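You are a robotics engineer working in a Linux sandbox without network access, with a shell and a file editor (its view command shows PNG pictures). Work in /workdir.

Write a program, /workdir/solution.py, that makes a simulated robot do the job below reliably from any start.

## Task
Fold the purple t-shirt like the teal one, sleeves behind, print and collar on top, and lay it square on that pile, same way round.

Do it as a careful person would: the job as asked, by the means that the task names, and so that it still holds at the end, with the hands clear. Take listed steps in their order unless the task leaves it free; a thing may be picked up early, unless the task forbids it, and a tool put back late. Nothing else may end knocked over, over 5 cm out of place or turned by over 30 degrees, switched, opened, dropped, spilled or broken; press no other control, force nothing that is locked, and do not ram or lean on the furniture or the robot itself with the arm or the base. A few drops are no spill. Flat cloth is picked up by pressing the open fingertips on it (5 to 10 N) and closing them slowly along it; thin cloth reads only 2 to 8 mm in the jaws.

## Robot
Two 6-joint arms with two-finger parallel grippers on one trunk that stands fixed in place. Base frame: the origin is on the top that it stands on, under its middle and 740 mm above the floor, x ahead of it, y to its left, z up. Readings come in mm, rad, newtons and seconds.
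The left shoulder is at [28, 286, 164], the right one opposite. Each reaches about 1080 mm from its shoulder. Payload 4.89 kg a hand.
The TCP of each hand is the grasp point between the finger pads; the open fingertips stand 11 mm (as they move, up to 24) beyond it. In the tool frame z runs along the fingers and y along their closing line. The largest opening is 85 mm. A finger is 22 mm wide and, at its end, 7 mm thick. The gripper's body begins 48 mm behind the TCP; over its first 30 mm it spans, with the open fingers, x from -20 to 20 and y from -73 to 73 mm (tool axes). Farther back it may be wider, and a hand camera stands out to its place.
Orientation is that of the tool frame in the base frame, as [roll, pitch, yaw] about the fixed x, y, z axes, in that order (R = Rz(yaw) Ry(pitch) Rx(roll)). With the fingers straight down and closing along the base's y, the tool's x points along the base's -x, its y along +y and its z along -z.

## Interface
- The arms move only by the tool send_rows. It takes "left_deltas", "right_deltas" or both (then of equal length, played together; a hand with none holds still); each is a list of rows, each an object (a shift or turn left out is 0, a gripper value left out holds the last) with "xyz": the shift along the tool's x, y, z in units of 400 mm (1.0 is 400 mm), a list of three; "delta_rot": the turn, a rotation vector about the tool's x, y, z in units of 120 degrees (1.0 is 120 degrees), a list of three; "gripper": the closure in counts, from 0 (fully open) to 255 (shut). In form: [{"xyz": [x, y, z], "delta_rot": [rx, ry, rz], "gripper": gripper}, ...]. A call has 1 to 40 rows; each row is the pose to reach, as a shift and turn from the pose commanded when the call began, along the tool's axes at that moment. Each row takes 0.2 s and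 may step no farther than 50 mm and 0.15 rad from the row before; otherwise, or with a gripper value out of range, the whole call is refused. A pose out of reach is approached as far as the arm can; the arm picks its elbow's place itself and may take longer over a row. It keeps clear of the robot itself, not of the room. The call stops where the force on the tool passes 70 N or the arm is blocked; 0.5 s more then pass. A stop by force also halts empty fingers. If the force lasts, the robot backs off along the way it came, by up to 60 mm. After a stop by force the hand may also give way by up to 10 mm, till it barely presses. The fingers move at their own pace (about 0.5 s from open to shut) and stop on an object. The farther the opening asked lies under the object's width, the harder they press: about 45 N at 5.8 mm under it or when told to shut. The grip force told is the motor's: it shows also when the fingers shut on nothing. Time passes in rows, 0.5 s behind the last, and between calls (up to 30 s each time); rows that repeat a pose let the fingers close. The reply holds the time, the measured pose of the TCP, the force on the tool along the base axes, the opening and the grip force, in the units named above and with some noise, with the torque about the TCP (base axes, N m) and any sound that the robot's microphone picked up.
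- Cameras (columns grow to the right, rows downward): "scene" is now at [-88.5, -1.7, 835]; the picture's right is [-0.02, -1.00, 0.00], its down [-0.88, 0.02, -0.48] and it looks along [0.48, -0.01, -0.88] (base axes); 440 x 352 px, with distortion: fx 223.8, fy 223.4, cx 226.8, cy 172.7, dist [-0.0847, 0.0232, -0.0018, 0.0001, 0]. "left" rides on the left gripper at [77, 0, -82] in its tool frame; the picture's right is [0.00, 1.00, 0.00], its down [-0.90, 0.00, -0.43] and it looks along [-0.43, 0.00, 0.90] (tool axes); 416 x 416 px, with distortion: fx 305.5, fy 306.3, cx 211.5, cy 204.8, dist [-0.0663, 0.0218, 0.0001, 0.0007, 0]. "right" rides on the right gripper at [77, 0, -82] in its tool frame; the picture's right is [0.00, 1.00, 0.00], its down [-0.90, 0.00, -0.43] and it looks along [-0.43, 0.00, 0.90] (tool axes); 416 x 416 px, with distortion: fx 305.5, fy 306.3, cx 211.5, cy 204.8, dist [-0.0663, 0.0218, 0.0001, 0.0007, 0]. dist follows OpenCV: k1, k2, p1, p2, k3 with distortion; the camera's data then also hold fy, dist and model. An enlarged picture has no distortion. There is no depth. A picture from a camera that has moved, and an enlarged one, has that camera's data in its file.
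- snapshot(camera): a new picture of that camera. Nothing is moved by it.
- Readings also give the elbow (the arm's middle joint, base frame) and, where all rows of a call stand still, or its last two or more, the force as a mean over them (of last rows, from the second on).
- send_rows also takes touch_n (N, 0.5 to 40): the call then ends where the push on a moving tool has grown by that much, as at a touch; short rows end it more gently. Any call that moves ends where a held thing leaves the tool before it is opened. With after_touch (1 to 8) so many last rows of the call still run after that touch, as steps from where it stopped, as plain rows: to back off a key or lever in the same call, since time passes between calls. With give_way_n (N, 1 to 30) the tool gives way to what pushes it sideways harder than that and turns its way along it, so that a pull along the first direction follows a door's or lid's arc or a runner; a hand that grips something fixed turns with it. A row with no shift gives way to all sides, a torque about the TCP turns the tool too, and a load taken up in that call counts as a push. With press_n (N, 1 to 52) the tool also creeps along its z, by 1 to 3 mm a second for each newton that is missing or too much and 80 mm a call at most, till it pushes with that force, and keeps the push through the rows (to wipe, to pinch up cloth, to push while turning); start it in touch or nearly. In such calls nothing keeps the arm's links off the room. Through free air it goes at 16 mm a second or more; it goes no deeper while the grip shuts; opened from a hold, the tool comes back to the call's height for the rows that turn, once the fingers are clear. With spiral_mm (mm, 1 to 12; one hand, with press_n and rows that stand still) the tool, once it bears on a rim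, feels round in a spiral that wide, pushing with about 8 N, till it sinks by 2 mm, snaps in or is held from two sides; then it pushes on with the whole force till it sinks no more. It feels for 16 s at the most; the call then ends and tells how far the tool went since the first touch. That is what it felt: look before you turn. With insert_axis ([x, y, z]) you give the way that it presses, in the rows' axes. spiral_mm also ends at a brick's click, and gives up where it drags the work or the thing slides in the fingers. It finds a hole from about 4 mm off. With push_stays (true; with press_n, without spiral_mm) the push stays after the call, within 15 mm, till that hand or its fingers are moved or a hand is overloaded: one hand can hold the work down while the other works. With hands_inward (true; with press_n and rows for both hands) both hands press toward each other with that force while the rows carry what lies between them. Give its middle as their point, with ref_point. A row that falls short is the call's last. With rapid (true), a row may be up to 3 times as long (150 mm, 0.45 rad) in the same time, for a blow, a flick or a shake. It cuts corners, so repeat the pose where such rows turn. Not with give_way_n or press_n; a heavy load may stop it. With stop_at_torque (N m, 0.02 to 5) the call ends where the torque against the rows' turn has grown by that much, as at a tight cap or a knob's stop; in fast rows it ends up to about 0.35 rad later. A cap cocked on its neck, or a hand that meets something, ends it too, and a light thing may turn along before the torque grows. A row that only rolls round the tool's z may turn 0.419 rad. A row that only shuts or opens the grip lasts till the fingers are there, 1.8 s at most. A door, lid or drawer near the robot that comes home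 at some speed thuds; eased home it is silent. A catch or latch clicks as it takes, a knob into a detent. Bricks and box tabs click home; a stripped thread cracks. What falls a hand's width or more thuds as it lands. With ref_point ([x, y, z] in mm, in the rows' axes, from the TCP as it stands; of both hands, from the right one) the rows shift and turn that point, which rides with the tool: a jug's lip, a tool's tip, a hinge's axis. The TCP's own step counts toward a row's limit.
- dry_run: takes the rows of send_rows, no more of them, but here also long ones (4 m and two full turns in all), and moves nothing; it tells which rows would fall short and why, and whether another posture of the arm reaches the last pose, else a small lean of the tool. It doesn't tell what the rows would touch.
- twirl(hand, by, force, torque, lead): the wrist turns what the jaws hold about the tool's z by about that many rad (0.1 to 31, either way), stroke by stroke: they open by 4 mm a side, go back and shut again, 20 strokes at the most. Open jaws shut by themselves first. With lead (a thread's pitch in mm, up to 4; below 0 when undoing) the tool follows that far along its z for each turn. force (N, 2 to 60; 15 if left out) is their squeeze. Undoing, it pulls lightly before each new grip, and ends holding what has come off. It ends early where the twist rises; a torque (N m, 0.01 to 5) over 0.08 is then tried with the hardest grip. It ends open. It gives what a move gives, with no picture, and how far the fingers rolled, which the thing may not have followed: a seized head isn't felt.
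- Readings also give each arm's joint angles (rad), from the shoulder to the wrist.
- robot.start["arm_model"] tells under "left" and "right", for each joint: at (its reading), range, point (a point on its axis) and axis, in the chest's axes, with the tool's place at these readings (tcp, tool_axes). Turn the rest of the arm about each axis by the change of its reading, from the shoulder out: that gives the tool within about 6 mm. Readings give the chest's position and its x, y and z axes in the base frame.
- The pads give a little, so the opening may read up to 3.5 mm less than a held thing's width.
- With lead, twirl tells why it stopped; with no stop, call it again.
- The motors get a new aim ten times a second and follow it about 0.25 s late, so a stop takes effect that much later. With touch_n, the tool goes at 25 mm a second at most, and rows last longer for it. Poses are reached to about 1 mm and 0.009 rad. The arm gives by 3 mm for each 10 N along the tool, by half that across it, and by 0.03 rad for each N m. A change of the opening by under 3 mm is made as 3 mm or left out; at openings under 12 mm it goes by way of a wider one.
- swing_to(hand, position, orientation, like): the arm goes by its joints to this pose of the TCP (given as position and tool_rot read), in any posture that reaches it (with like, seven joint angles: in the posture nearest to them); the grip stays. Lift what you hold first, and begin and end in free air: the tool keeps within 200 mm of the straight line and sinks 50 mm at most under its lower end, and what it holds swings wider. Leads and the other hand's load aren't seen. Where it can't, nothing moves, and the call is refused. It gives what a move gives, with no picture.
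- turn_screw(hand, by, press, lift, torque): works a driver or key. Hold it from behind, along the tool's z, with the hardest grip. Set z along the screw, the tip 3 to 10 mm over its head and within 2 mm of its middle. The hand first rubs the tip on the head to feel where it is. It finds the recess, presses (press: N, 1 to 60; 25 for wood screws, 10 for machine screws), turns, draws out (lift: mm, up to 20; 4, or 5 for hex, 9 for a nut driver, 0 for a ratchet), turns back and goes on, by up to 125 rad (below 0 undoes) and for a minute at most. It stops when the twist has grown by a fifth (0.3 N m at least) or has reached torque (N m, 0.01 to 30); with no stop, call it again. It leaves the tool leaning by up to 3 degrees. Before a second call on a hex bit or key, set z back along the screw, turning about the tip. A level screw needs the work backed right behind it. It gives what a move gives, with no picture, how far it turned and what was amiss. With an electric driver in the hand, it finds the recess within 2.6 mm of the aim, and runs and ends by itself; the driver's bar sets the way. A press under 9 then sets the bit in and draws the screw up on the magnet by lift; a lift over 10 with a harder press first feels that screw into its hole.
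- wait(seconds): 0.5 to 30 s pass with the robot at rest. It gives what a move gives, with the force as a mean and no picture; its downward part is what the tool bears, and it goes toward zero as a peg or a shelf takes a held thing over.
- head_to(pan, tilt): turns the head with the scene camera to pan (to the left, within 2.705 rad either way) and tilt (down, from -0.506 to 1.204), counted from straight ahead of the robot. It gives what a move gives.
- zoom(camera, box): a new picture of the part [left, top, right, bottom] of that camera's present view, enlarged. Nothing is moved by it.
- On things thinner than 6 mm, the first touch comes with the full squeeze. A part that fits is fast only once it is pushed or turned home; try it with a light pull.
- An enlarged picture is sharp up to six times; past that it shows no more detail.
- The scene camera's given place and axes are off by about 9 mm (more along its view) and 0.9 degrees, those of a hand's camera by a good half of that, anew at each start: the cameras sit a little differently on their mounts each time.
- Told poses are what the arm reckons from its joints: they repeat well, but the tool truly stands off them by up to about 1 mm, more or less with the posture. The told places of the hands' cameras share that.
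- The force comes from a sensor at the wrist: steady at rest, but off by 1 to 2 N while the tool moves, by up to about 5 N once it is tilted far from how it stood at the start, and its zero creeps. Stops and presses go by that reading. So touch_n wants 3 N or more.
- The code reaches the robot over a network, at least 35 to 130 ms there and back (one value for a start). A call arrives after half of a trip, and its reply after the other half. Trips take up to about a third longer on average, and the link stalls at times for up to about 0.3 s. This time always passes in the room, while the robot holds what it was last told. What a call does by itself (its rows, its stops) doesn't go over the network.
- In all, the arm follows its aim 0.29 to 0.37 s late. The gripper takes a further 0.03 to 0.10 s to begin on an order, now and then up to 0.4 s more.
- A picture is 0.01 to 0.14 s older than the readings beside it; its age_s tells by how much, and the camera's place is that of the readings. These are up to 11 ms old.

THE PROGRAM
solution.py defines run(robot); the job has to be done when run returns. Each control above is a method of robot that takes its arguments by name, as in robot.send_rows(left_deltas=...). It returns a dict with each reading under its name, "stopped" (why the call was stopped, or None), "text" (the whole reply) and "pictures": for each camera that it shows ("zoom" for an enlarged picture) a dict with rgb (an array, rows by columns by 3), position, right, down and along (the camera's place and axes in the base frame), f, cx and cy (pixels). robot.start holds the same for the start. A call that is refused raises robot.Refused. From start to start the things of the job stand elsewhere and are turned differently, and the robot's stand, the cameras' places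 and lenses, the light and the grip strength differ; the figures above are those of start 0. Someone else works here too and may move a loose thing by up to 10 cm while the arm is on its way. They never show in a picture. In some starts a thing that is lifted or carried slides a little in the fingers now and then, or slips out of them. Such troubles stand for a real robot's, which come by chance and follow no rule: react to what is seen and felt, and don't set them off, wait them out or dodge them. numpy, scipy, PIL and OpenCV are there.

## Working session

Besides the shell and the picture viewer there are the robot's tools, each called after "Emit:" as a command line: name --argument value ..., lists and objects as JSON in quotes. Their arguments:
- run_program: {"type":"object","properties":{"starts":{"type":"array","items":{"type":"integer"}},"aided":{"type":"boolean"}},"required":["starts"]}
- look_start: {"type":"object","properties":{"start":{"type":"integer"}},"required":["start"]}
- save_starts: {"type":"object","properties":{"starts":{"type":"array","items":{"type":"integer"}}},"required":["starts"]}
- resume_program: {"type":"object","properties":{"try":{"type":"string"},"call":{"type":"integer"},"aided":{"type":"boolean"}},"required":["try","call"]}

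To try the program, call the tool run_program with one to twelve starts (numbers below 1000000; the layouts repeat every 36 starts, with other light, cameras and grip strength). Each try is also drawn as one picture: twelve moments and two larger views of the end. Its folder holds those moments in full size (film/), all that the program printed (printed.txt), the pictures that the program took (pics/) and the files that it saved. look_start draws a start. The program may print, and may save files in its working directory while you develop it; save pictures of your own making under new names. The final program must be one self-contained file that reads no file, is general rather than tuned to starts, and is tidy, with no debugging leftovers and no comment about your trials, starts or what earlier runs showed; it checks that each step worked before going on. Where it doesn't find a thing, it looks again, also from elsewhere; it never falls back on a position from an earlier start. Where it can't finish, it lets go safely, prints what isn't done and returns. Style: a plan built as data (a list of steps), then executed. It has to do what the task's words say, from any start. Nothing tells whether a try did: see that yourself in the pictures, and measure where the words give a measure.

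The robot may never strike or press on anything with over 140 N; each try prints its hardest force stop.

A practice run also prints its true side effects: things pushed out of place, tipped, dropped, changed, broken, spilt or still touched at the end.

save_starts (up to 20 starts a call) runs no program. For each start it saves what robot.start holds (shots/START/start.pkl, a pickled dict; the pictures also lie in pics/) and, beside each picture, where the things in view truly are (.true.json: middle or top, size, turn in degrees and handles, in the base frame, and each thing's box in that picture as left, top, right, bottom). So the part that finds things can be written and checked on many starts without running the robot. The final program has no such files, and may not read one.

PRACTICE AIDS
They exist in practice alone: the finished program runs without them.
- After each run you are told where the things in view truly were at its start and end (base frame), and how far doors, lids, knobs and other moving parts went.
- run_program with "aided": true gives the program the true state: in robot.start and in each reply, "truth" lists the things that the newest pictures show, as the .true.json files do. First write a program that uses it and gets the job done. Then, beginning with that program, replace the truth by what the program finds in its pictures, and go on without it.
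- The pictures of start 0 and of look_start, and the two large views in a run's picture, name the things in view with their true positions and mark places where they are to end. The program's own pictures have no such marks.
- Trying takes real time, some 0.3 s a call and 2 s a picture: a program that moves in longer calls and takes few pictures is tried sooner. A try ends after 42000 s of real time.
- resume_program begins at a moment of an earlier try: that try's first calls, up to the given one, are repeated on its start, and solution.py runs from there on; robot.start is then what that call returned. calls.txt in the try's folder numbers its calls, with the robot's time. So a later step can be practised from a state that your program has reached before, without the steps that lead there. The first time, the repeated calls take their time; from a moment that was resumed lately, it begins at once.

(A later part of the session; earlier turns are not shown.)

```bash
cd /workdir; cat src/p/5_steps.py src/p/6_plan.py
```

```text
# ---------------------------------------------------------------- the steps

SIDE_GAP = 66     # from the packet's middle line to each hand
STRIP_CREEP = 15  # how far the shirt slides after its hem when that is lifted
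FOLDING_TILTS = {0.5: 0, 0.25: 0.5, 0.0: 1}  # of a hand at the end of a fold, with their costs
STACKING_TILTS = {(0.6, 0.6): 0, (0.9, 0.6): 0.1, (1.2, 0.6): 0.4, (0.3, 0.3): 0.5, (0.0, 0.0): 1}  # first, last
STACKING_HANDS = {HANDS: (SIDE_GAP, 42), ("left",): (0,), ("right",): (0,)}  # and their gaps from the middle


class Job:
    """What is known of the table, and the steps that work on it."""

    def __init__(self, robot):
        self.rig = Rig(robot)
        self.edge = self.pile = self.site = None
        self.side = {}       # for each hand, the sign of the site's u on its side
        self.holder = None   # the hand that the shirt hangs from
        self.spin = 0.0      # how far that hand is turned
        self.cuff = None     # where to pick the shirt up, if that is known
        self.lie = None      # the bearing from the hem to the collar, as the shirt was last laid
        self.outline = self.hem = self.body = None
        self.tries = 0       # how often the present step has failed

    # ---- looking

    def look_at_pile(self):
        view = self.rig.look(vec(-130, -560), vec(self.edge, 560))
        rough = Outline(view, view.colour("teal"), PILE_TOP, "teal shirt")
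        pile = find_pile(self.rig.look(rough.cells.min(0) - 50, rough.cells.max(0) + 50))
        if abs(pile.width - PILE_WIDTH) > 12 or abs(pile.length - PILE_LENGTH) > 12:
            raise Trouble("the teal shirt is partly hidden")
        return pile

    def follow_pile(self):
        """Takes note of where the pile is now, if all of it can be seen."""
        with suppress(Trouble):
            self.pile = self.look_at_pile()

    def look_at_shirt(self, height=CLOTH_TOP):
        """Clears the view and finds the shirt's outline."""
        self.rig.park()
        view = self.rig.look(vec(0, -520), vec(self.edge + 40, 520))
        rough = Outline(view, view.colour("purple"), height, "purple shirt")
        view = self.rig.look(rough.cells.min(0) - 30, rough.cells.max(0) + 30)
        self.outline = Outline(view, view.colour("purple"), height, "purple shirt")
        return self.outline

    def calibrate(self):
        """Finds how the scene camera sits on its mount, by showing it the fingertips."""
        rig = self.rig
        rig.robot.head_to(pan=0.0, tilt=HEAD_TILT)
        rig.head = rig.robot.snapshot(camera="scene")["pictures"]["scene"]
        sightings = []
        for x, y, heading in ((430, 200, QUARTER), (220, 130, 2.2)):
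            rig.move({hand: (vec(x, y * SIDE[hand], 170 + 30 * self.tries), aim(-heading * SIDE[hand], 0.8))
                      for hand in HANDS}, opening=0, rest=1)
            for hand in HANDS:
                position, rotation = rig.measured(hand)
                picture = rig.zoom(box_corners(position - 70, position + 70))
                pixel, match = find_fingertips(picture, position, rotation)
                if match > 0.6:
                    sightings.append((picture, position, pixel))
        if len(sightings) < 3:
            raise Trouble("the scene camera does not show the fingertips")
        rig.error = mount_error(sightings)

    def survey(self):
        """Finds the table's edge and the pile. An arm that hides the pile is parked farther aside."""
        rig = self.rig
        for aside in ([], ["left"], ["right"]):
            rig.parking = {hand: (ASIDE if hand in aside else PARKED)[hand] for hand in HANDS}
            rig.park()
            self.edge = find_table_edge(rig.look(vec(240, -300), vec(770, 300)))
            with suppress(Trouble):
                self.pile = self.look_at_pile()
                break
        else:
            raise Trouble("the teal shirt is not in full view")
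        self.site = choose_site(self.edge, self.pile)
        self.side = {hand: SIDE[hand] * int(np.sign(self.site.u[1])) for hand in HANDS}
        self.holder = min(HANDS, key=self.side.get)

    # ---- spreading the shirt

    def hanging_pose(self, hand, spin=0.0):
        return vec(min(370, self.edge - 110), 60 * SIDE[hand], 620), aim(SIDE[hand] * (spin - 0.35))

    def watching_pose(self, hand, heading):
        """The free hand's pose for looking at the hanging shirt's lower end."""
        heading *= -SIDE[hand]
        camera = self.hanging_pose(OTHER[hand])[0] - 330 * toward(heading) - 330 * UP
        return camera - aim(heading, 0.55).apply(HAND_CAMERA), aim(heading, 0.55)

    def find_grips(self):
        """Places to pick the shirt up by, cuffs first, as (point, closing direction)."""
        rig, hand = self.rig, self.holder
        outline = self.look_at_shirt(3)
        sightings = [find_corners(outline)]
        for shift in (50, -50):
            above = vec(max(outline.middle[0] - 23, 170), np.clip(outline.middle[1] + shift * SIDE[hand], -200, 200), 370)
            rig.move({hand: (above, aim(0)), OTHER[hand]: ASIDE[OTHER[hand]]},
                     opening=FULL_OPENING, rest=1)
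            with suppress(Trouble):
                view = rig.hand_view(hand)
                sightings.append(find_corners(Outline(view, view.colour("purple"), 3, "purple shirt")))
        corners = rank_corners(sightings)
        if self.cuff is not None:
            corners = sorted(corners, key=lambda corner:
                             length(corner.point - self.cuff) - 100 * begins_cuff(corner, corners))
        grips = []
        for corner in corners:
            point = corner.point + 38 * corner.edge + (6 + 4 * self.tries) * corner.inward
            if off_pile(self.pile, point) > 0:
                point = self.off_the_pile(point, corner.inward, 33)
            grips.append((point, bearing(corner.inward)))
        return [(at(point, 3 if off_pile(self.pile, point) > 0 else PILE_TOP + 15), closing)
                for point, closing in grips + [(outline.middle, QUARTER)]
                if point[0] < self.edge - 20 and not -20 < off_pile(self.pile, point) < 33]

    def hang_up(self):
        """Lifts the shirt by one place, so that it hangs free."""
        rig, hand = self.rig, self.holder
        for point, closing in self.find_grips():
            with suppress(OutOfReach):
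                lifting = [(point, LEVEL), (at(point, 220), LEVEL)]
                hold = pick_up(rig, lambda *_: lifting, {None: 0}, closing, 45, [hand])
                break
        else:
            raise Trouble("the hand cannot get at the shirt")
        self.cuff = None
        rig.move(hold.waypoints()[3], {hand: self.hanging_pose(hand)})

    def look_round(self, spin):
        """Spins the hanging shirt and gives the free hand's sights of it, from its side round to the front."""
        rig, holder, taker = self.rig, self.holder, OTHER[self.holder]
        self.spin = np.clip(spin, -3.1, 2.7)
        sights = []
        for heading in (1.6, 2.05, 2.5):
            rig.move({holder: self.hanging_pose(holder, self.spin), taker: self.watching_pose(taker, heading)},
                     opening=None, rest=1 if sights else 9)
            sights.append(sight_hanging(rig.hand_view(taker), rig.position(holder) - 350 * UP, 200, 250))
        return sights

    def face_print(self):
        """Spins the hanging shirt till its print, or else the closed side of its folds, faces the free hand."""
        glimpses = {}
        for spin in (0.0, -3.0, -1.5, 1.5):
            sights = self.look_round(spin)
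            areas = [sight.print_area for sight in sights]
            if max(areas) > 0 and not facing_print(sights):
                sights = self.look_round(spin + 0.7 * np.sign(areas[0] - areas[2]))
            if facing_print(sights):
                return facing_print(sights)
            glimpses[spin] = sum(areas)
        return self.look_round(wrap(max(glimpses, key=glimpses.get) + np.pi))

    def take_lowest(self, sights):
        """The free hand takes the lowest corner that it has seen. Whether it got it."""
        rig, hand = self.rig, OTHER[self.holder]
        grip, tip = rig.position(self.holder), triangulate(sights)
        if length(at(tip - grip, 0)) > 130 or tip[2] < 50:
            return False
        heading = -SIDE[hand] * np.clip(-SIDE[hand] * bearing(grip - tip), 1.6, 2.35)
        rotation = aim(heading, np.interp(tip[2], (70, 140), (0.85, 0.55)))
        rig.move({hand: (tip + 25 * UP - 90 * toward(heading), rotation)}, opening=76, rest=1)
        with suppress(Trouble):
            tip = triangulate(sights + 2 * [sight_hanging(rig.hand_view(hand), tip + 10 * UP, 30, 50)])
        rig.move({hand: (tip + 25 * UP, rotation)}, step=35)
        with suppress(Trouble):
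            rig.shut([hand], [0])
            return True
        rig.move({hand: (tip + 25 * UP - 120 * toward(heading), rotation)}, opening=FULL_OPENING, rest=8)
        return False

    def take_sleeves(self):
        """Takes the lowest corner under the print. If the shirt hangs by a sleeve, that is the other one."""
        sights = self.face_print()
        for _ in range(4):
            if self.take_lowest(sights):
                return
            sights = self.look_round(self.spin - np.copysign(0.5, self.spin))
        raise Trouble("the free hand did not get the lowest corner")

    def lay_out(self):
        """Stretches the shirt between its sleeves and lays it out so that its hem lies flat."""
        rig, holder, taker = self.rig, self.holder, OTHER[self.holder]
        span = length(rig.position(holder) - rig.position(taker)) - 5
        away = self.site.v[0] > 0
        hem = vec(min(self.edge - 42, 470) if away else np.clip(self.edge - 320, 270, 330),
                  np.clip(self.site.point(0, 200)[1], -70, 70))
        to_pile = vec(0, np.sign(self.pile.frame.origin[1]))
        flank = BODY_WIDTH / 2 * to_pile - 80 * self.site.v
        frame = Frame(self.off_the_pile(hem + flank, -to_pile, 0) - flank, 0.0 if away else np.pi)
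        nearest = 175 + max(abs(frame.origin[1]) - 70, 0)
        rotations = {holder: self.hanging_pose(holder, np.clip(self.spin, -2.1, 2.0))[1], taker: aim(-SIDE[taker] * QUARTER, 1.4)}
        laying = []
        for ahead, height in trailing_curve(CUFF_TO_HEM, 70):
            centre = frame.point(0, ahead - 290, FINGERTIPS + max(height, 55))
            centre[0] = max(centre[0], nearest)
            half = frame.u * (span if height > 120 else min(span, 390)) / 2
            laying.append({hand: (centre + self.side[hand] * half, rotations[hand]) for hand in HANDS})
        middle = (rig.position(holder) + rig.position(taker)) / 2
        start = (laying[0][holder][0] + laying[0][taker][0]) / 2
        waypoints = []
        for share in (1 / 3, 2 / 3):
            half = 0.45 * span * (self.side[taker] * frame.u * np.sin(share * QUARTER) - UP * np.cos(share * QUARTER))
            centre = middle + share * (start - middle)
            turning = between(taker, rig.pose[taker], (centre + half, rotations[taker]), share)[1]
            waypoints.append({holder: (centre - half, rotations[holder]), taker: (centre + half, turning)})
        rig.move(*waypoints, laying[0], rest=3)
        rig.move(*laying[1:], step=40)
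        rig.release(dict.fromkeys(HANDS, 20 * UP), 50)
        self.lie = frame.angle + np.pi

    def check_hem(self):
        """If a hand held a corner of the hem, the sleeve that it should have held trails instead."""
        outline = self.look_at_shirt()
        try:
            self.hem = find_hem(outline, self.lie)
        except Trouble:
            if self.cuff is None:
                self.cuff = outline.rim[np.argmin(outline.rim @ toward(self.lie))]
                self.holder = OTHER[self.holder]
            raise

    def lay_face_down(self):
        """Lifts the shirt by the corners of its hem and lays it on the site.

        That turns it over if it lay the other way round, and else only lays it afresh.
        """
        self.follow_pile()
        site = self.site = choose_site(self.edge, self.pile)
        frame, corners = self.hem
        way = int(np.sign(frame.v @ site.v))
        grips = {}
        for hand, side in self.side.items():
            inward = -way * side * frame.u
            point = at(corners[way * side], 4) + (6 + 2 * way + 4 * self.tries) * frame.v + 14 * inward
            grips[hand] = self.off_the_pile(point, inward, 24)
        gap = length(grips["left"] - grips["right"]) + 8
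        turn = wrap(site.angle - bearing(way * frame.v))
        lifting = site.local(frame.origin)[1] + np.array((70, 200, 330) if way > 0 else (-50, -90, -60))
        room = np.inf if site.v[0] > 0 else BODY_LENGTH + 20
        curve = list(zip(lifting, (170, 330, 460)))
        curve += [(min(22 + ahead, room), 8 + height) for ahead, height in trailing_curve(BODY_LENGTH - 26, 60)]

        def route(hand, tilt):
            return [(grips[hand], LEVEL)] + [
                (site.point(self.side[hand] * gap / 2, v, z), tipped(-site.v, tilt * max(z - 170, 0) / 290, turn))
                for v, z in curve]

        hold = pick_up(self.rig, route, {0.0: 0, 0.4: 0.2, 0.7: 0.6}, frame.angle, 36)
        hold.advance(4, rest=3)
        hold.advance(step=40)
        hold.slip_off(32)
        self.lie, self.cuff = site.angle, site.point(205 * self.side[self.holder], 285)

    def check_face(self):
        if shows_print(self.look_at_shirt()):
            self.holder = OTHER[self.holder]
            raise Trouble("the shirt lies face up, so the hands have to swap sleeves")

    def check_spread(self):
        outline = self.look_at_shirt()
        body = self.body = find_body(outline, self.site.angle, 200)
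        if np.abs(body.edges[1] - body.edges[-1] - BODY_WIDTH).max() > 26 + 4 * self.tries:
            raise Trouble("the shirt does not lie spread out")
        for side in (1, -1):
            if side * find_cuff(outline, body.frame, side, self.edge)[0] < 166 - 8 * self.tries:
                raise Trouble("a sleeve is curled up")
        self.cuff = None

    # ---- folding

    def off_the_pile(self, point, way, room):
        """The point, moved along way till the fingers have that much room beside the pile."""
        for _ in range(10):
            if off_pile(self.pile, point) < room:
                point = point + 4 * way
        return point

    def fold_side(self, hand, height):
        """Folds the side by that hand onto the back, by the cuff and the hem's corner."""
        side, frame = self.side[hand], self.body.frame
        self.follow_pile()

        def mirrored(u, v, crease, shift, z):
            start = self.off_the_pile(frame.point(u - 5 * side * self.tries, v, 4), -side * frame.u, 45)
            return start, frame.point(2 * side * crease - frame.local(start)[0], v + shift, z)

        u, v = find_cuff(self.outline, frame, side, self.edge)
        overhang = np.clip((frame.point(0, BODY_LENGTH)[0] - self.edge - 20) / 100, 0, 1)
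        sleeve = mirrored(u, v, 94 + 0.13 * (side * u - 193) - 9 * overhang, -8, height)
        hem = frame.local(self.body.corners[side])[1]
        styles = {(tilt, inset): cost + (inset - 15) / 15
                  for tilt, cost in FOLDING_TILTS.items() for inset in (15, 45)}

        def route(which, style):
            tilt, inset = style
            corner = mirrored(side * (BODY_WIDTH / 2 - 13), hem + inset, 89, 0, 10)
            near, far = sorted((corner, sleeve), key=lambda fold: fold[0][0])
            return fold_track(*(near if which == hand else far), tilt)

        hold = pick_up(self.rig, route, styles, frame.angle + QUARTER, 32)
        hold.advance()
        hold.slip_off(24)

    def fold_left(self):
        self.fold_side("left", 14)

    def check_left(self):
        side, outline = self.side["left"], self.look_at_shirt()
        body = self.body = find_body(outline, self.site.angle, 200, folded=[side])
        widths = body.edges[1] - body.edges[-1]
        if widths.min() < 210 or (side * body.frame.local(outline.rim)[0]).max() > 125:
            raise Trouble("the left side is not folded in")

    def fold_right(self):
        self.fold_side("right", 22)

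    def check_strip(self):
        outline = self.look_at_shirt(8)
        body = self.body = find_body(outline, self.site.angle, 250, folded=[1, -1])
        widths = body.edges[1] - body.edges[-1]
        if widths.min() < 135 or np.ptp(body.frame.local(outline.rim)[0]) > PACKET_WIDTH + 35:
            raise Trouble("the sides are not folded in")

    def fold_hem(self):
        """Folds the hem up over the shoulders, first drawing them onto the table if they overhang."""
        rig, frame = self.rig, self.body.frame
        drag = max(frame.point(0, BODY_LENGTH)[0] - self.edge + 20, 0)
        drag *= drag > 15
        seen = min(frame.local(self.outline.rim)[1].max(), BODY_LENGTH + 15)
        collar = BODY_LENGTH - drag if drag else seen - STRIP_CREEP
        top = 80 + 1.15 * drag
        styles = {(tilt, 10 + 4 * self.tries + more): cost + more / 25
                  for tilt, cost in FOLDING_TILTS.items() for more in (0, 10, 22)}

        def route(hand, style):
            tilt, inside = style
            u, end = self.side[hand] * SIDE_GAP, collar - 45 + inside
            start = frame.point(u, frame.local(self.body.corners[self.side[hand]])[1] + inside, 7)
            if not drag:
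                return fold_track(start, frame.point(u, end, 20), tilt)
            curve = [(inside + 15, top / 2, 0), (inside + 5, top, 0), (end - 230, max(0.85 * top, 150), 0),
                     (end - 130, 140, 0), (end - 60, 85, 0), (end - 20, 45, 0.6), (end, 20, 1)]
            return [(start, LEVEL)] + [(frame.point(u, v, z), tipped(frame.v, share * tilt)) for v, z, share in curve]

        hold = pick_up(rig, route, styles, frame.angle, 40)
        if drag:
            hold.advance(5, step=36, rest=1)
            collar = self.sight_collar(frame, collar)
        hold.advance()
        hold.slip_off(24)

    def sight_collar(self, frame, expected):
        """The v at which the hands' cameras see the shirt end."""
        ends = []
        for hand in HANDS:
            with suppress(Trouble):
                view = self.rig.hand_view(hand)
                u, v = frame.local(Outline(view, view.colour("purple"), CLOTH_TOP, "purple shirt").rim)
                ends.append(v[np.abs(u) < 75].max(initial=0))
        return np.clip(max(ends, default=expected), expected - 40, expected + 60)

    def check_packet(self):
        outline = self.look_at_shirt(12)
        _, width, depth = outline.box(self.site.angle)
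        if abs(width - PACKET_WIDTH - 3) > 26 + 3 * self.tries or abs(depth - PACKET_LENGTH) > 40 or shows_print(outline):
            raise Trouble("the shirt is not folded to the size of the pile")

    def stack(self):
        """Lifts the packet by its fold and lays it on the pile, which turns the print up."""
        frame, slope = find_packet(self.outline, self.site.angle)
        hanging = PACKET_LENGTH - 25

        def route(hand, style):
            """Where the fold is askew, the hands keep the packet's middle line straight."""
            gap, swing, first_tilt, last_tilt = style
            pile, u = self.pile.frame, self.side[hand] * gap
            track = [(frame.point(u, 11 + slope * u, 12), LEVEL), (frame.point(u, 50, 130 - slope * u), LEVEL),
                     (frame.point(u, 110, hanging + 115 - slope * u), LEVEL)]
            for ahead, height in [(hanging + 30, hanging + 50)] + trailing_curve(hanging, 25)[1:]:
                share = min(height / hanging, 1)
                tilt = last_tilt + share * (first_tilt - last_tilt)
                middle = pile.point(0, 25 - PACKET_LENGTH / 2 + ahead - 20 * (tilt - last_tilt),
                                    PILE_TOP + 12 + height)
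                along = slope * (pile.v - share * (pile.v + UP)) - pile.u
                aside = -np.sign(pile.origin[1]) * swing * min(share / 0.3, 1)
                track.append((middle + u * along, tipped(toward(pile.angle + np.pi + aside), tilt,
                                                         wrap(pile.angle + np.pi - frame.angle) + aside)))
            return track

        for hands, gaps in STACKING_HANDS.items():
            styles = {(gap, swing, *tilts): cost + (SIDE_GAP - gap) / 12 + 1.5 * swing
                      for tilts, cost in STACKING_TILTS.items() for gap in gaps for swing in (0, 0.45, 0.9)}
            with suppress(OutOfReach):
                hold = pick_up(self.rig, route, styles, frame.angle, 46, hands, stiffness=7)
                break
        else:
            raise Trouble("the hands cannot take the packet to the pile")
        hold.advance(2, rest=1)
        self.follow_pile()
        hold.advance(1, step=40, rest=3)
        hold.advance(step=30)
        hold.slip_off(28)

    def check_pile(self):
        outline = self.look_at_shirt(PILE_TOP + 20)
        u, v = self.pile.frame.local(outline.rim)
        misses = np.array([u.max(), -u.min(), v.max(), -v.min()]) - np.repeat([PACKET_WIDTH, PACKET_LENGTH], 2) / 2
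        if np.abs(misses).max() > 32:
            raise Trouble("the shirt does not lie square on the pile")
        if not shows_print(outline):
            raise Trouble("the print does not show on top")

    def let_go(self):
        """Lays down whatever the hands hold, over the table, and leaves them open and clear of it."""
        rig, hands = self.rig, sorted(self.rig.holding)
        if hands:
            middle = np.mean([rig.position(hand) for hand in hands], axis=0)
            if middle[2] > 70:
                with suppress(Trouble):
                    shift = at(self.site.point(0, 260) - middle, 0)
                    rig.move({hand: (rig.position(hand) + shift, None) for hand in hands})
                with suppress(Trouble):
                    rig.move({hand: (at(rig.position(hand), 100), None) for hand in hands})
        low = [hand for hand in HANDS if hand in hands or rig.position(hand)[2] < 160]
        if low:
            rig.release(dict.fromkeys(low, 20 * UP), 40)


# ---------------------------------------------------------------- the plan

# When a step fails, the plan goes on from the first of its back_to, next time from the second, and so on.
Step = namedtuple("Step", "name action back_to")

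SETBACKS = 16
AFRESH = [Job.hang_up]
PLAN = [
    Step("calibrate the scene camera", Job.calibrate, [Job.calibrate]),
    Step("find the pile and room to fold", Job.survey, [Job.calibrate]),
    Step("hang the shirt from one hand", Job.hang_up, AFRESH),
    Step("take it by both sleeves", Job.take_sleeves, AFRESH),
    Step("lay it out", Job.lay_out, AFRESH),
    Step("see the hem lie flat", Job.check_hem, AFRESH),
    Step("lay it on its face", Job.lay_face_down, [Job.check_hem] * 2 + AFRESH),
    Step("see it lie face down", Job.check_face, AFRESH),
    Step("see it lie spread", Job.check_spread, [Job.check_hem] * 2 + AFRESH),
    Step("fold in the left side", Job.fold_left, [Job.check_spread, Job.check_hem] + AFRESH),
    Step("see the left side folded", Job.check_left, AFRESH),
    Step("fold in the right side", Job.fold_right, [Job.check_left] * 2 + AFRESH),
    Step("see both sides folded", Job.check_strip, AFRESH),
    Step("fold up the hem", Job.fold_hem, [Job.check_strip] * 2 + AFRESH),
    Step("see the packet's size", Job.check_packet, AFRESH),
    Step("lay it on the pile", Job.stack, [Job.check_packet] * 2 + AFRESH),
    Step("see it lie square, print up", Job.check_pile, AFRESH),
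]


def run(robot):
    job = Job(robot)
    actions = [step.action for step in PLAN]
    index, failures = 0, [0] * len(PLAN)
    while index < len(PLAN):
        step = PLAN[index]
        job.tries = min(failures[index], 3)
        try:
            step.action(job)
            index += 1
        except (Trouble, robot.Refused) as trouble:
            print(f"Could not {step.name}: {trouble}.")
            with suppress(Trouble, robot.Refused):
                job.let_go()
            if sum(failures) == SETBACKS:
                print("Not done: " + "; ".join(step.name for step in PLAN[index:]) + ".")
                return
            back_to = step.back_to[failures[index] % len(step.back_to)]
            failures[index] += 1
            index = actions.index(back_to)
    print("The purple t-shirt lies folded on the pile.")
```

```bash
cd /workdir; cat src/wrap.py exp/h2.py; cat tools/grade.py; cat tools/ortho.py; cat tools/ed.py; cat tools/packs.py; cat tools/st.py; cat tools/mockall.sh; ls tools exp
```

```text
# ======== development wrapper ========
import pickle, time, traceback
_out=open('log.txt','w')
def log(*a): print(*a,file=_out,flush=True)
SPY=[]; CAP=330
class Cap(Exception): pass
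class Spy:
    def __init__(s,robot):
        SPY.append(s); s._r=robot; s.start=robot.start; s.Refused=robot.Refused; s.tag=''; s.kept=[]; s.t0=time.time(); s.last=robot.start; s.things={}; s.shirt=None; s.note(robot.start)
    def note(s,r):
        T=r.get('truth')
        if T:
            for t in (T['things'] if isinstance(T,dict) else T):
                s.things[t['name']]=t
                if 'purple' in t['name']: s.shirt=t
    def __getattr__(s,name):
        def call(**k):
            if s.last['clock']>CAP: raise Cap('time cap')
            r=getattr(s._r,name)(**k); s.note(r)
            if 'left_position' in r: s.last=r
            if name=='dry_run':
                if 'short' in r['text']: log('   dry:',r['text'][:210].replace('\n',' | '))
            elif name in('snapshot','zoom'):
                for c,p in r['pictures'].items():
                    s.kept.append(dict(cam=('z'+k['camera'] if name=='zoom' else c),tag=s.tag,pic=p,truth=s.shirt,things=dict(s.things),t=s.last['clock'],err=getattr(s,'job',None) and s.job.rig.error,
                        cmd={h:(np.array(s.last[h+'_position']),Rotation.from_euler('xyz',s.last[h+'_tool_rot'])) for h in HANDS}))
            else:
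                hs=[h for h in HANDS if h+'_deltas' in k]
                log(s.tag,name,len(k[hs[0]+'_deltas']) if hs else '','P' if 'press_n' in k else '','t',r['clock'],'real',round(time.time()-s.t0),r['stopped'] or '',*[f"{h[0]}{np.round(r[h+'_position']).astype(int).tolist()} w{r[h+'_width']}" for h in hs])
                if 'short' in r['text'][:400] or 'sound' in r['text'] or 'thud' in r['text']: log('      text:',[l[:200] for l in r['text'].split('\n') if 'short' in l or 'sound' in l or 'thud' in l])
            return r
        return call
    def save(s): pickle.dump(s.kept,open('kept.pkl','wb'))

STARTS={(348, -59): 0, (293, -31): 1, (257, -36): 2, (320, -118): 3, (370, -100): 4, (320, -120): 5, (305, -124): 6, (233, -93): 7, (359, -54): 8, (410, -144): 9, (338, -99): 10, (295, -89): 11, (270, -157): 12, (236, -50): 13, (430, -115): 14, (229, -34): 15, (245, 20): 16, (314, -7): 17, (121, 156): 18, (271, 21): 19, (369, -79): 20, (131, 156): 21, (340, -122): 22, (366, -104): 23, (387, -93): 24, (420, -76): 25, (260, 73): 26, (297, -31): 27, (302, 11): 28, (156, -90): 29, (246, -111): 30, (283, -53): 31, (179, -66): 32, (262, -8): 33, (286, -64): 34, (247, -79): 35}
MOCK=False
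_run=run
SETBACKS=6; CAP=480
def top_views(job):
    rig=job.rig; p=job.pile.frame; hand='left' if p.origin[1]>0 else 'right'; q=aim(0,QUARTER+0.3)
    for P in (at(p.origin,400)+vec(70,0),at(p.origin,400)+vec(150,-60*SIDE[hand])):
        if not rig.hindrances({hand:(P,q),OTHER[hand]:(vec(560,300*SIDE[OTHER[hand]],380),None)}):
            rig.move({hand:(P,q),OTHER[hand]:(vec(560,300*SIDE[OTHER[hand]],380),None)},opening=85,rest=1); rig.hand_view(hand); break
    rig.park()
def run(robot):
    spy=Spy(robot)
    def wrapped(f):
        def g(job):
            spy.job=job; spy.tag=f.__name__
            try: f(job)
            except Exception as e:
                log('!!',f.__name__,repr(e)); raise
            finally:
                if f.__name__=='check_pile':
                    spy.tag='top'
                    with suppress(Trouble): top_views(job)
                spy.save()
            if f.__name__ in('survey','lay_face_down'): log('site',job.edge,job.pile.frame.origin.round(),round(job.pile.frame.angle,2),job.site.origin,round(job.site.angle,2))
        return g
    lp=Job.sight_collar
    def sight_collar(job,frame,expected):
        r=lp(job,frame,expected); log('COLLAR',round(expected),round(r),'x',frame.point(0,r)[0].round(),'edge',job.edge); return r
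    Job.sight_collar=sight_collar
    sd=Rig.send
    def send(rig,rows,openings=(),**o):
        try: sd(rig,rows,openings,**o)
        finally:
            if not o and rig.miss(rows[-1])>12: log('   MISS',[(h,np.round(p[0]).tolist()) for h,p in rows[-1].items()],rig.reply['text'][:500].replace('\n',' | '))
    Rig.send=send
    pu=pick_up
    def pick(*a,**k):
        h=pu(*a,**k); log('WAYS',[(w.hand[0],w.style,np.round(w.rotation.apply([1,0,0])[:2],1).tolist(),np.round(w.rotation.apply(UP)[:2],2).tolist(),round(w.cost,1)) for w in h.ways]); return h
    globals()['pick_up']=pick
    W={s.action:wrapped(s.action) for s in PLAN}
    PLAN[:]=[s._replace(action=W[s.action],back_to=[W[b] for b in s.back_to]) for s in PLAN]
    try: _run(spy)
    except Exception as e: print(repr(e)); log(traceback.format_exc())
    spy.save()
import sys; sys.path.insert(0,'/workdir/tools')
from ortho import *
import glob,os
for d in sorted(sum([glob.glob(f'/workdir/runs/{r}_start*') for r in sys.argv[1].split(',')],[])):
    name=d.split('/')[-1]
    if not os.path.exists(d+'/kept.pkl'): continue
    K=kept(name); L=[k for k in K if k['tag']=='top']
    if not L: continue
    k=L[-1]; T=[t for kk in K for nm,t in kk['things'].items() if 'teal' in nm][-1]; F=P['Frame'](np.array(T['centre']),np.radians(T['yaw']+90))
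    v=view(k); o=P['Outline'](v,v.colour('purple'),57,'s'); u,w=F.local(o.rim)
    st=np.arange(-85,66,5.)
    try: lo,hi=P['rim_span'](o,F,st)
    except Exception as e: print(name,e); continue
    m=P['print_mask'](v,o.middle); pts=(o.GRID+0)[v.sample(m,o.GRID+np.array([0,0,75.]))>0.5]; pu,pv=F.local(pts)
    t=k['truth']; n=F.local(np.array(t['neck']))
    top=pv>np.percentile(pv,92)
    print(f"{name:13s} L {np.median(hi):4.0f} max {u.max():4.0f} min {hi.min():4.0f} | R {-np.median(lo):4.0f} max {-u.min():4.0f} min {-lo.max():4.0f} | w {np.median(hi-lo):4.0f} {np.ptp(u):4.0f} | v {w.min():5.0f} {w.max():4.0f} | out {u.max()-np.median(hi):3.0f} {np.median(lo)-u.min():3.0f} | print {pu.mean():4.0f} {pv.mean():4.0f} bud {pu[top].mean():4.0f} | neck {n[0]:4.0f} {n[1]:4.0f} z {t['top_z']:.0f} fill {o.area/np.ptp(u)/np.ptp(w):.2f}")
import pickle,sys,numpy as np,cv2,glob,importlib.util
def program():
    ns={}
    exec(''.join(open(f).read() for f in sorted(glob.glob('/workdir/src/p/*.py'))),ns); return ns
P=program()
def kept(run): return pickle.load(open(f'/workdir/runs/{run}/kept.pkl','rb'))
def view(k): return P['View'](k['pic'],k['err'] if k['cam'] in('zscene','scene') and k['err'] is not None else np.zeros(6))
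def ortho(k,frame,z,half=(170,170),cell=1.0,gamma=0.7):
    us=np.arange(half[0],-half[0],-cell); vs=np.arange(half[1],-half[1],-cell)
    pts=frame.origin+vs[:,None,None]*frame.v+us[None,:,None]*frame.u+z*np.array([0,0,1.])
    im=view(k).sample(k['pic']['rgb'],pts)
    return (255*(im.clip(0,255)/255)**gamma).astype(np.uint8).copy()
def sub(f,a,b,n=1):
    p='/workdir/src/p/'+f; s=open(p).read(); assert s.count(a)>=1,(f,a[:60]); open(p,'w').write(s.replace(a,b) if n==0 else s.replace(a,b,n))
def cut(f,a,b,new):
    p='/workdir/src/p/'+f; s=open(p).read(); i=s.index(a); j=s.index(b,i) if b else len(s); open(p,'w').write(s[:i]+new+s[j:])
import sys; sys.path.insert(0,'/workdir/tools')
from ortho import *
# packs.py RUN starts: packet before stacking (mirrored, as if turned over) above the result
A=[];B=[]; c=0.95
for n in sys.argv[2].split(','):
    K=kept(f'{sys.argv[1]}_start{n}')
    L=[k for k in K if k['tag']=='check_packet']
    if not L: continue
    k=L[-1]; v=view(k); o=P['Outline'](v,v.colour('purple'),12,'s')
    ang=float([l for l in open(f'/workdir/runs/{sys.argv[1]}_start{n}/log.txt') if l.startswith('site')][-1].split()[-1])
    f,w,d=o.box(ang); u,vv=f.local(o.rim)
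    e=(abs(u)<65)&(vv<0); sl,off=np.polyfit(u[e],vv[e],1)
    st=np.arange(-85,75,10.); lo,hi=P['rim_span'](o,f,st); ms,mo=np.polyfit(st,(lo+hi)/2,1)
    im=ortho(k,f,12,half=(125,140),cell=c)[:,::-1].copy(); h,ww=im.shape[:2]
    cv2.rectangle(im,(int(ww/2-94.5/c),int(h/2-114.5/c)),(int(ww/2+94.5/c),int(h/2+114.5/c)),(255,255,0),1)
    cv2.putText(im,f"{n} {w:.0f}x{d:.0f} skew {np.degrees(np.arctan(sl)+np.arctan(ms)):.1f}",(3,16),0,0.5,(255,255,0),1); A.append(im)
    k=K[-1]; T=[t for kk in K for name,t in kk['things'].items() if 'teal' in name]
    F=P['Frame'](np.array(T[-1]['centre']),np.radians(T[-1]['yaw']+90)) if T else P['find_pile'](view([k for k in K if k['tag']=='survey'][-1])).frame
    im=ortho(k,F,58,half=(125,140),cell=c)
    cv2.rectangle(im,(int(ww/2-94.5/c),int(h/2-114.5/c)),(int(ww/2+94.5/c),int(h/2+114.5/c)),(255,255,0),1)
    t=k['truth']
    if t:
        C=np.array([F.local(np.array(q)) for q in t['corners']])
        for u,v in list(C)+[F.local(np.array(t['neck']))]: cv2.circle(im,(int(ww/2-u/c),int(h/2-v/c)),3,(0,255,0),-1)
        print(n,'u',C[:,0].min().round(),C[:,0].max().round(),'v',C[:,1].min().round(),'neck',np.round(F.local(np.array(t['neck']))),'top',t['top_z'],'hem',[np.round(F.local(np.array(q))).astype(int).tolist() for q in t['own_corners'][:2]])
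    B.append(im)
m=int(sys.argv[3]) if len(sys.argv)>3 else 6
A+=[A[0]*0]*(-len(A)%m); B+=[B[0]*0]*(-len(B)%m)
cv2.imwrite('/workdir/view/b.png',np.vstack([np.hstack(X[i:i+m]) for i in range(0,len(A),m) for X in (A,B)])[...,::-1])
import sys,pickle,numpy as np,cv2
# st.py RUN:N,... tags W cols : the last close scene picture of each tag
tags=sys.argv[2].split(','); W=int(sys.argv[3]); cols=int(sys.argv[4]); ims=[]
for rn in sys.argv[1].split(','):
    r,n=rn.split(':'); K=pickle.load(open(f'/workdir/runs/{r}_start{n}/kept.pkl','rb'))
    for tag in tags:
        L=[k for k in K if k['tag']==tag.rstrip('-')]
        c=np.zeros((int(W*.85),W,3),np.uint8)
        if L:
            e=L[-2 if tag.endswith('-') and len(L)>1 else -1]
            im=(255*(e['pic']['rgb'][...,::-1]/255.)**0.7).astype(np.uint8); s=min(W/im.shape[1],W*.85/im.shape[0]); im=cv2.resize(im,None,fx=s,fy=s,interpolation=cv2.INTER_AREA)
            c[:im.shape[0],:im.shape[1]]=im[:c.shape[0],:W]; cv2.putText(c,f"{n} {tag} t{e['t']:.0f}",(4,14),0,0.5,(0,255,255),1)
        ims.append(c)
while len(ims)%cols: ims.append(ims[0]*0)
cv2.imwrite('/workdir/view/b.png',np.vstack([np.hstack(ims[i:i+cols]) for i in range(0,len(ims),cols)]))
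#!/bin/bash
cd /workdir
one(){ n=$1; mkdir -p /tmp/mk$n; sed "s#/tmp/mk#/tmp/mk$n#g" tools/mock.py > /tmp/mk$n/mock.py; (python3 /tmp/mk$n/mock.py $n 2>&1 | cut -c1-200 | tr '\n' ' '; echo "dry $(grep -c dry /tmp/mk$n/log.txt)") > /tmp/mock_$n.txt; }
export -f one
echo "$@" | tr ' ' '\n' | xargs -P 2 -I{} bash -c 'one {}'
for n in "$@"; do cat /tmp/mock_$n.txt; done
exp:
e1.py
e2.py
e3.py
e4.py
e5.py
e6.py
f1.py
f2.py
g1.py
g2.py
g3.py
g4.py
h1.py
h2.py
head.py

tools:
arm.py
bias.py
chk.py
crease.py
cuff.py
cuff2.py
cuffs.py
ed.py
ends.py
flat.py
geo.py
grade.py
hang.py
hang2.py
hang3.py
hang4.py
hang5.py
kept.py
lay.py
mk.sh
mock.py
mockall.sh
ortho.py
packs.py
pics.py
seq.py
sheet.py
sites.py
spread.py
st.py
stages.py
strip.py
tuck.py
```

```bash
cd /workdir; python3 tools/st.py 028:74,028:84,028:87,028:79 check_spread,check_left,check_strip,check_packet,top 330 5
```

```text
(no output)
```

View /workdir/view/b.png

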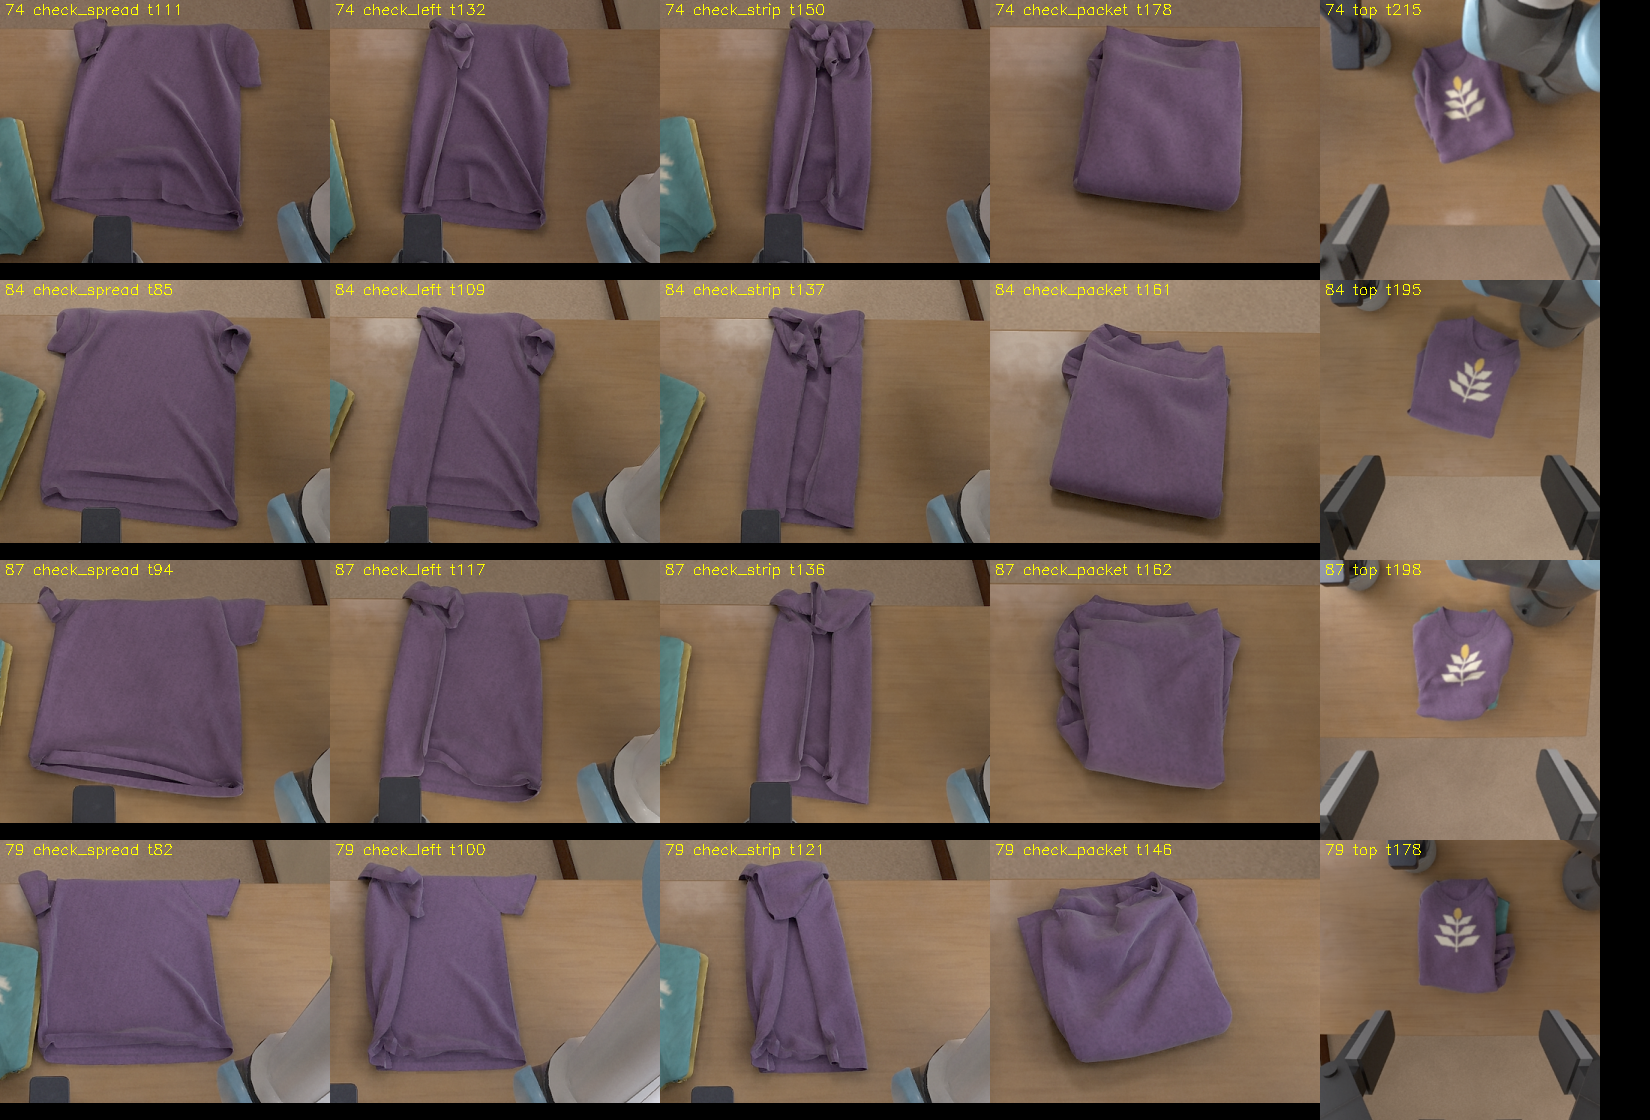

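```bash
cd /workdir; cat tools/sites.py; cat tools/mock.py | head -80; ls shots | wc -l; grep -h "^site" runs/028_start{74,84,87,79,68}/log.txt
```

```text
import sys; sys.path.insert(0,'/workdir/tools')
from ortho import *
globals().update({k:v for k,v in P.items() if not k.startswith('__')})
PILES={0:(256,260,77),1:(305,244,109),2:(125,217,106),3:(292,219,121),4:(259,283,76),5:(287,246,102),6:(216,180,69),7:(222,130,80),8:(283,285,70),9:(240,256,79),10:(286,277,112),11:(265,300,70),12:(207,218,71),13:(205,220,93),14:(314,315,70),15:(200,218,85),16:(303,352,116),17:(319,313,105),18:(269,-278,-121),19:(294,344,73),20:(421,305,89),21:(250,-232,-107),22:(285,262,77),23:(273,276,104),24:(307,328,100),25:(299,276,82),26:(297,379,60),27:(326,311,113),28:(250,330,70),29:(241,245,91),30:(208,208,61),31:(302,304,106),32:(40,216,93),33:(324,418,88),34:(318,381,82),35:(230,201,74)}
EDGE=[550,562,448,486,634,546,484,460,630,564,610,570,444,462,620,390,508,512,648,504,600,646,605,586,546,600,494,564,484,405,505,540,350,490,564,510]
HALF=[(152,0),(152,240),(183,235),(230,302),(132,395),(52,430)]
if __name__=='__main__':
  I=[]
  for n in range(36):
    x,y,a=PILES[n]; pile=Pile(Frame(vec(x,y),np.radians(a+90)),180,220); hf=False
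    S=choose_site(EDGE[n],pile); im=np.full((200,280,3),40,np.uint8); px=lambda p:(int(140-p[1]/4),int(175-p[0]/4))
    cv2.rectangle(im,px((EDGE[n],560)),px((-100,-560)),(70,100,140),-1)
    for b,r in ((vec(0,0),55),(ARM_BASE['left'],76),(ARM_BASE['right'],76)): cv2.circle(im,px(b),r//4,(200,200,200),-1)
    cv2.fillPoly(im,[np.array([px(pile.frame.point(u,v)) for u,v in((-94,-114),(94,-114),(94,114),(-94,114))])],(140,140,40))
    pts=[S.point(u,max(v,208) if hf else v) for u,v in HALF+[(-u,v) for u,v in HALF[::-1]]]
    cv2.polylines(im,[np.array([px(p) for p in pts])],True,(255,120,200),2)
    cv2.putText(im,f'{n} {S.origin[0]:.0f},{S.origin[1]:.0f} {np.degrees(S.angle):.0f} gap {off_pile(pile,np.array(pts)).min():.0f}',(2,12),0,0.42,(0,255,255),1); I.append(im)
  cv2.imwrite('/workdir/view/a.png',np.vstack([np.hstack(I[i:i+6]) for i in range(0,36,6)]))
"""Kinematics-only stand-in for the robot with drawn pictures: flags rows that break limits."""
import sys,pickle,json,copy,os,numpy as np,cv2
from scipy.spatial.transform import Rotation as Rot
sys.path.insert(0,'/workdir/tools')
D={}; src=open('/workdir/src/dev.py').read(); os.makedirs('/tmp/mk',exist_ok=True); os.chdir('/tmp/mk'); exec(src,D)
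Chain,V,HANDS=D['Chain'],D['V'],D['HANDS']
PILES={0:(256,260,77),1:(305,244,109),2:(125,217,106),3:(292,219,121),4:(259,283,76),5:(287,246,102),6:(216,180,69),7:(222,130,80),8:(283,285,70),9:(240,256,79),10:(286,277,112),11:(265,300,70),12:(207,218,71),13:(205,220,93),14:(314,315,70),15:(200,218,85),16:(303,352,116),17:(319,313,105),18:(269,-278,-121),19:(294,344,73),20:(421,305,89),21:(250,-232,-107),22:(285,262,77),23:(273,276,104),24:(307,328,100),25:(299,276,82),26:(297,379,60),27:(326,311,113),28:(250,330,70),29:(241,245,91),30:(208,208,61),31:(302,304,106),32:(40,216,93),33:(324,418,88),34:(318,381,82),35:(230,201,74)}
EDGE=[550,562,448,486,634,546,484,460,630,564,610,570,444,462,620,390,508,512,648,504,600,646,605,586,546,600,494,564,484,405,505,540,350,490,564,510]
HALF=[(156,0),(156,240),(183,235),(230,302),(132,395),(52,430)]
class Mock:
    class Refused(Exception): pass
    def __init__(s,n,g):
        s.n=n; s.g=g
        s.start=pickle.load(open(f'/workdir/shots/{n}/start.pkl','rb'))
        s.start['truth']=json.load(open(f'/workdir/shots/{n}/pics/000_scene.true.json'))
        s.C={h:Chain(s.start['arm_model'][h],V(0,0,164)) for h in HANDS}
        s.q={h:s.C[h].at.copy() for h in HANDS}; s.st=copy.deepcopy(s.start); s.t=0; s.w={h:85 for h in HANDS}
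        s.pose={h:(np.array(s.st[h+'_position']),Rot.from_euler('xyz',s.st[h+'_tool_rot'])) for h in HANDS}
        t=0.97; s.head=dict(position=V(-90,0,835),right=V(0,-1,0),down=V(-np.sin(t),0,-np.cos(t)),along=V(np.cos(t),0,-np.sin(t)),f=224,cx=220,cy=176,rgb=np.zeros((352,440,3),np.uint8))
    def rep(s,**k):
        for h in HANDS:
            s.st[h+'_position']=list(s.pose[h][0].round(1)); s.st[h+'_tool_rot']=list(s.pose[h][1].as_euler('xyz')); s.st[h+'_width']=max(4.0,s.w[h])
        s.st['clock']=round(s.t,1); s.st['text']=''; s.st['stopped']=None
        return {**s.st,**k}
    def play(s,k,dry):
        bad=[]; n=0
        for h in HANDS:
            L=k.get(h+'_deltas')
            if not L: continue
            p0,r0=s.pose[h]; pp,rp=p0,r0; n=len(L); assert n<=40; q0=s.q[h]
            for i,row in enumerate(L):
                p=p0+r0.apply(np.array(row['xyz'])*400); r=r0*Rot.from_rotvec(np.array(row['delta_rot'])*np.radians(120))
                if not dry and (np.linalg.norm(p-pp)>50.01 or (rp.inv()*r).magnitude()>0.1501): bad.append(('STEP',h,i))
                q=s.C[h].ik(p,r,q0)
                if q is None: bad.append(('IK',h,i,p.round())); break
                if ((q<s.C[h].lim[:,0]+.02)|(q>s.C[h].lim[:,1]-.02)).any(): bad.append(('LIM',h,i,p.round(),q.round(2)))
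                if not dry and np.abs(q-q0).max()>0.6: bad.append(('FAST',h,i,p.round(),(q-q0).round(2)))
                if not dry and 'gripper' in row: assert 0<=row['gripper']<=255; s.w[h]=85*(1-row['gripper']/255)
                q0=q; pp,rp=p,r
            if not dry: s.pose[h]=(p,r); s.q[h]=q0
        return bad,n
    def send_rows(s,**k):
        bad,n=s.play(k,False)
        if bad: print('!!',s.n,s.spy().tag,bad[:2])
        s.t+=0.2*n+0.65
        return s.rep()
    def dry_run(s,**k):
        bad,_=s.play(k,True); return dict(text='\n'.join(h+' hand would fall short '+str([b for b in bad if b[1]==h][0]) for h in HANDS if any(b[1]==h for b in bad)) if bad else 'every row is in reach',stopped=None)
    def spy(s): return s.g['SPY'][0]
    def draw(s,p):
        g=s.g; v=g['View'](p); im=np.zeros((352,440,3),np.uint8); im[:]=(150,125,105); F=g['Frame']
        def poly(P,c): cv2.fillPoly(im,[(v.pixel(np.array(P))*16).clip(-1e5,1e5).astype(np.int32)],c,cv2.LINE_AA,4)
        def rect(f,u0,u1,v0,v1,z,c): poly([f.point(u0,v0,z),f.point(u1,v0,z),f.point(u1,v1,z),f.point(u0,v1,z)],c)
        rect(F(V(0,0,0),0),-650,650,-150,EDGE[s.n],0,(135,92,60))
        x,y,a=PILES[s.n]; P=F(V(x,y,0),np.radians(a+90)); rect(P,-88,88,-109,109,34,(60,110,110)); rect(P,-30,30,-60,20,42,(190,185,170)); rect(P,-7,7,20,45,42,(180,140,50))
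        tag=s.spy().tag; job=s.spy().job; pu=(85,58,100); S=job.site
        lo=0; dr=max(S.point(0,436)[0]-job.edge+20,0) if S else 0
        def shape(c0,c1,lo):
            poly([S.point(np.clip(u,c0,c1),max(w,lo),5) for u,w in HALF+[(-u,w) for u,w in HALF[::-1]]],pu)
        def hull(P,c): cv2.fillConvexPoly(im,cv2.convexHull(v.pixel(np.array(P)).clip(-1e4,1e4).round().astype(np.int32)),c)
        if tag=='check_hem': h=min(job.edge-42,470); y=np.clip(S.point(0,200)[1],-70,70); rect(F(V(0,y,0),0),-152,152,*((150,h) if S.v[0]>0 else (330,610)),5,pu)
        elif tag=='fold_hem': rect(S,-92,92,200-dr,436-dr,5,pu)
        elif tag in('check_face','check_spread','fold_left'): shape(-300,300,lo)
        elif tag in('check_left','fold_right'): shape(*((-300,92) if job.side['left']>0 else (-92,300)),lo)
        elif tag=='check_strip': shape(-92,92,lo)
        elif tag=='check_packet': rect(S,-92,92,205-dr,430-dr,12,pu)
        elif tag=='check_pile': rect(P,-92,92,-112,112,52,pu); rect(P,-12,12,-60,20,62,(190,185,170))
        elif tag=='take_sleeves':
            H=job.rig.position(job.holder); k=g['SIDE'][job.holder]
            hull([H+V(a,b,c) for a in(-45,45) for b in(-45,45) for c in(-100,-380)]+[H+V(20,-55*k,-465)],pu); hull([H+V(a,b-k*10,c) for a in(-10,10) for b in(-10,10) for c in(-180,-230)],(190,185,170))
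        elif tag in('survey','hang_up'):
            t=[t for t in (s.start['truth']['things'] if isinstance(s.start['truth'],dict) else s.start['truth']) if 'purple' in t['name']][0]
            c=np.array(t['centre']); n=np.array(t['neck'])-c; f=F(c,np.arctan2(n[1],n[0])-np.arctan2(-55,25))
            poly([f.point(u,w,3) for u,w in((122,57),(98,-10),(100,-50),(60,-90),(-20,-100),(-80,-70),(-110,-25),(-90,50),(0,110),(50,110),(80,73))],pu)
        for h in HANDS:
            if tag=='calibrate':
                for lo,hi in (((-11,-7,-14),(11,7,24)),((-11,-13,-30),(11,13,6)),((-20,-50,-110),(20,50,-30))):
                    cv2.fillConvexPoly(im,cv2.convexHull(v.pixel(s.pose[h][0]+s.pose[h][1].apply(g['box_corners'](lo,hi))).round().astype(np.int32)),(50,50,50))
        return {**p,'rgb':im}
    def snapshot(s,camera):
36
site 448.0 [125. 215.   0.] -2.81 [ 88. -56.   0.] -0.14
site 448.0 [126. 214.   0.] -2.83 [ 88. -56.   0.] -0.14
site 448.0 [125. 215.   0.] -2.82 [ 88. -56.   0.] -0.14
site 448.0 [208. 219.   0.] 2.84 [ 88. -56.   0.] -0.14
site 448.0 [208. 219.   0.] 2.84 [ 88. -56.   0.] -0.14
site 400.0 [210. 234.   0.] 3.11 [ 88. -56.   0.] -0.14
site 400.0 [210. 234.   0.] 3.11 [ 88. -56.   0.] -0.14
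site 448.0 [199. 119.   0.] 3.04 [ 120. -136.    0.] 0.0
site 448.0 [199. 119.   0.] 3.04 [ 120. -136.    0.] 0.0
site 348.0 [ 39. 215.   0.] -3.06 [ 80. -56.   0.] -0.28
site 348.0 [ 39. 215.   0.] -3.06 [ 80. -56.   0.] -0.28
site 348.0 [ 39. 215.   0.] -3.06 [ 80. -56.   0.] -0.28
site 348.0 [ 38. 217.   0.] -3.03 [ 80. -56.   0.] -0.28
```

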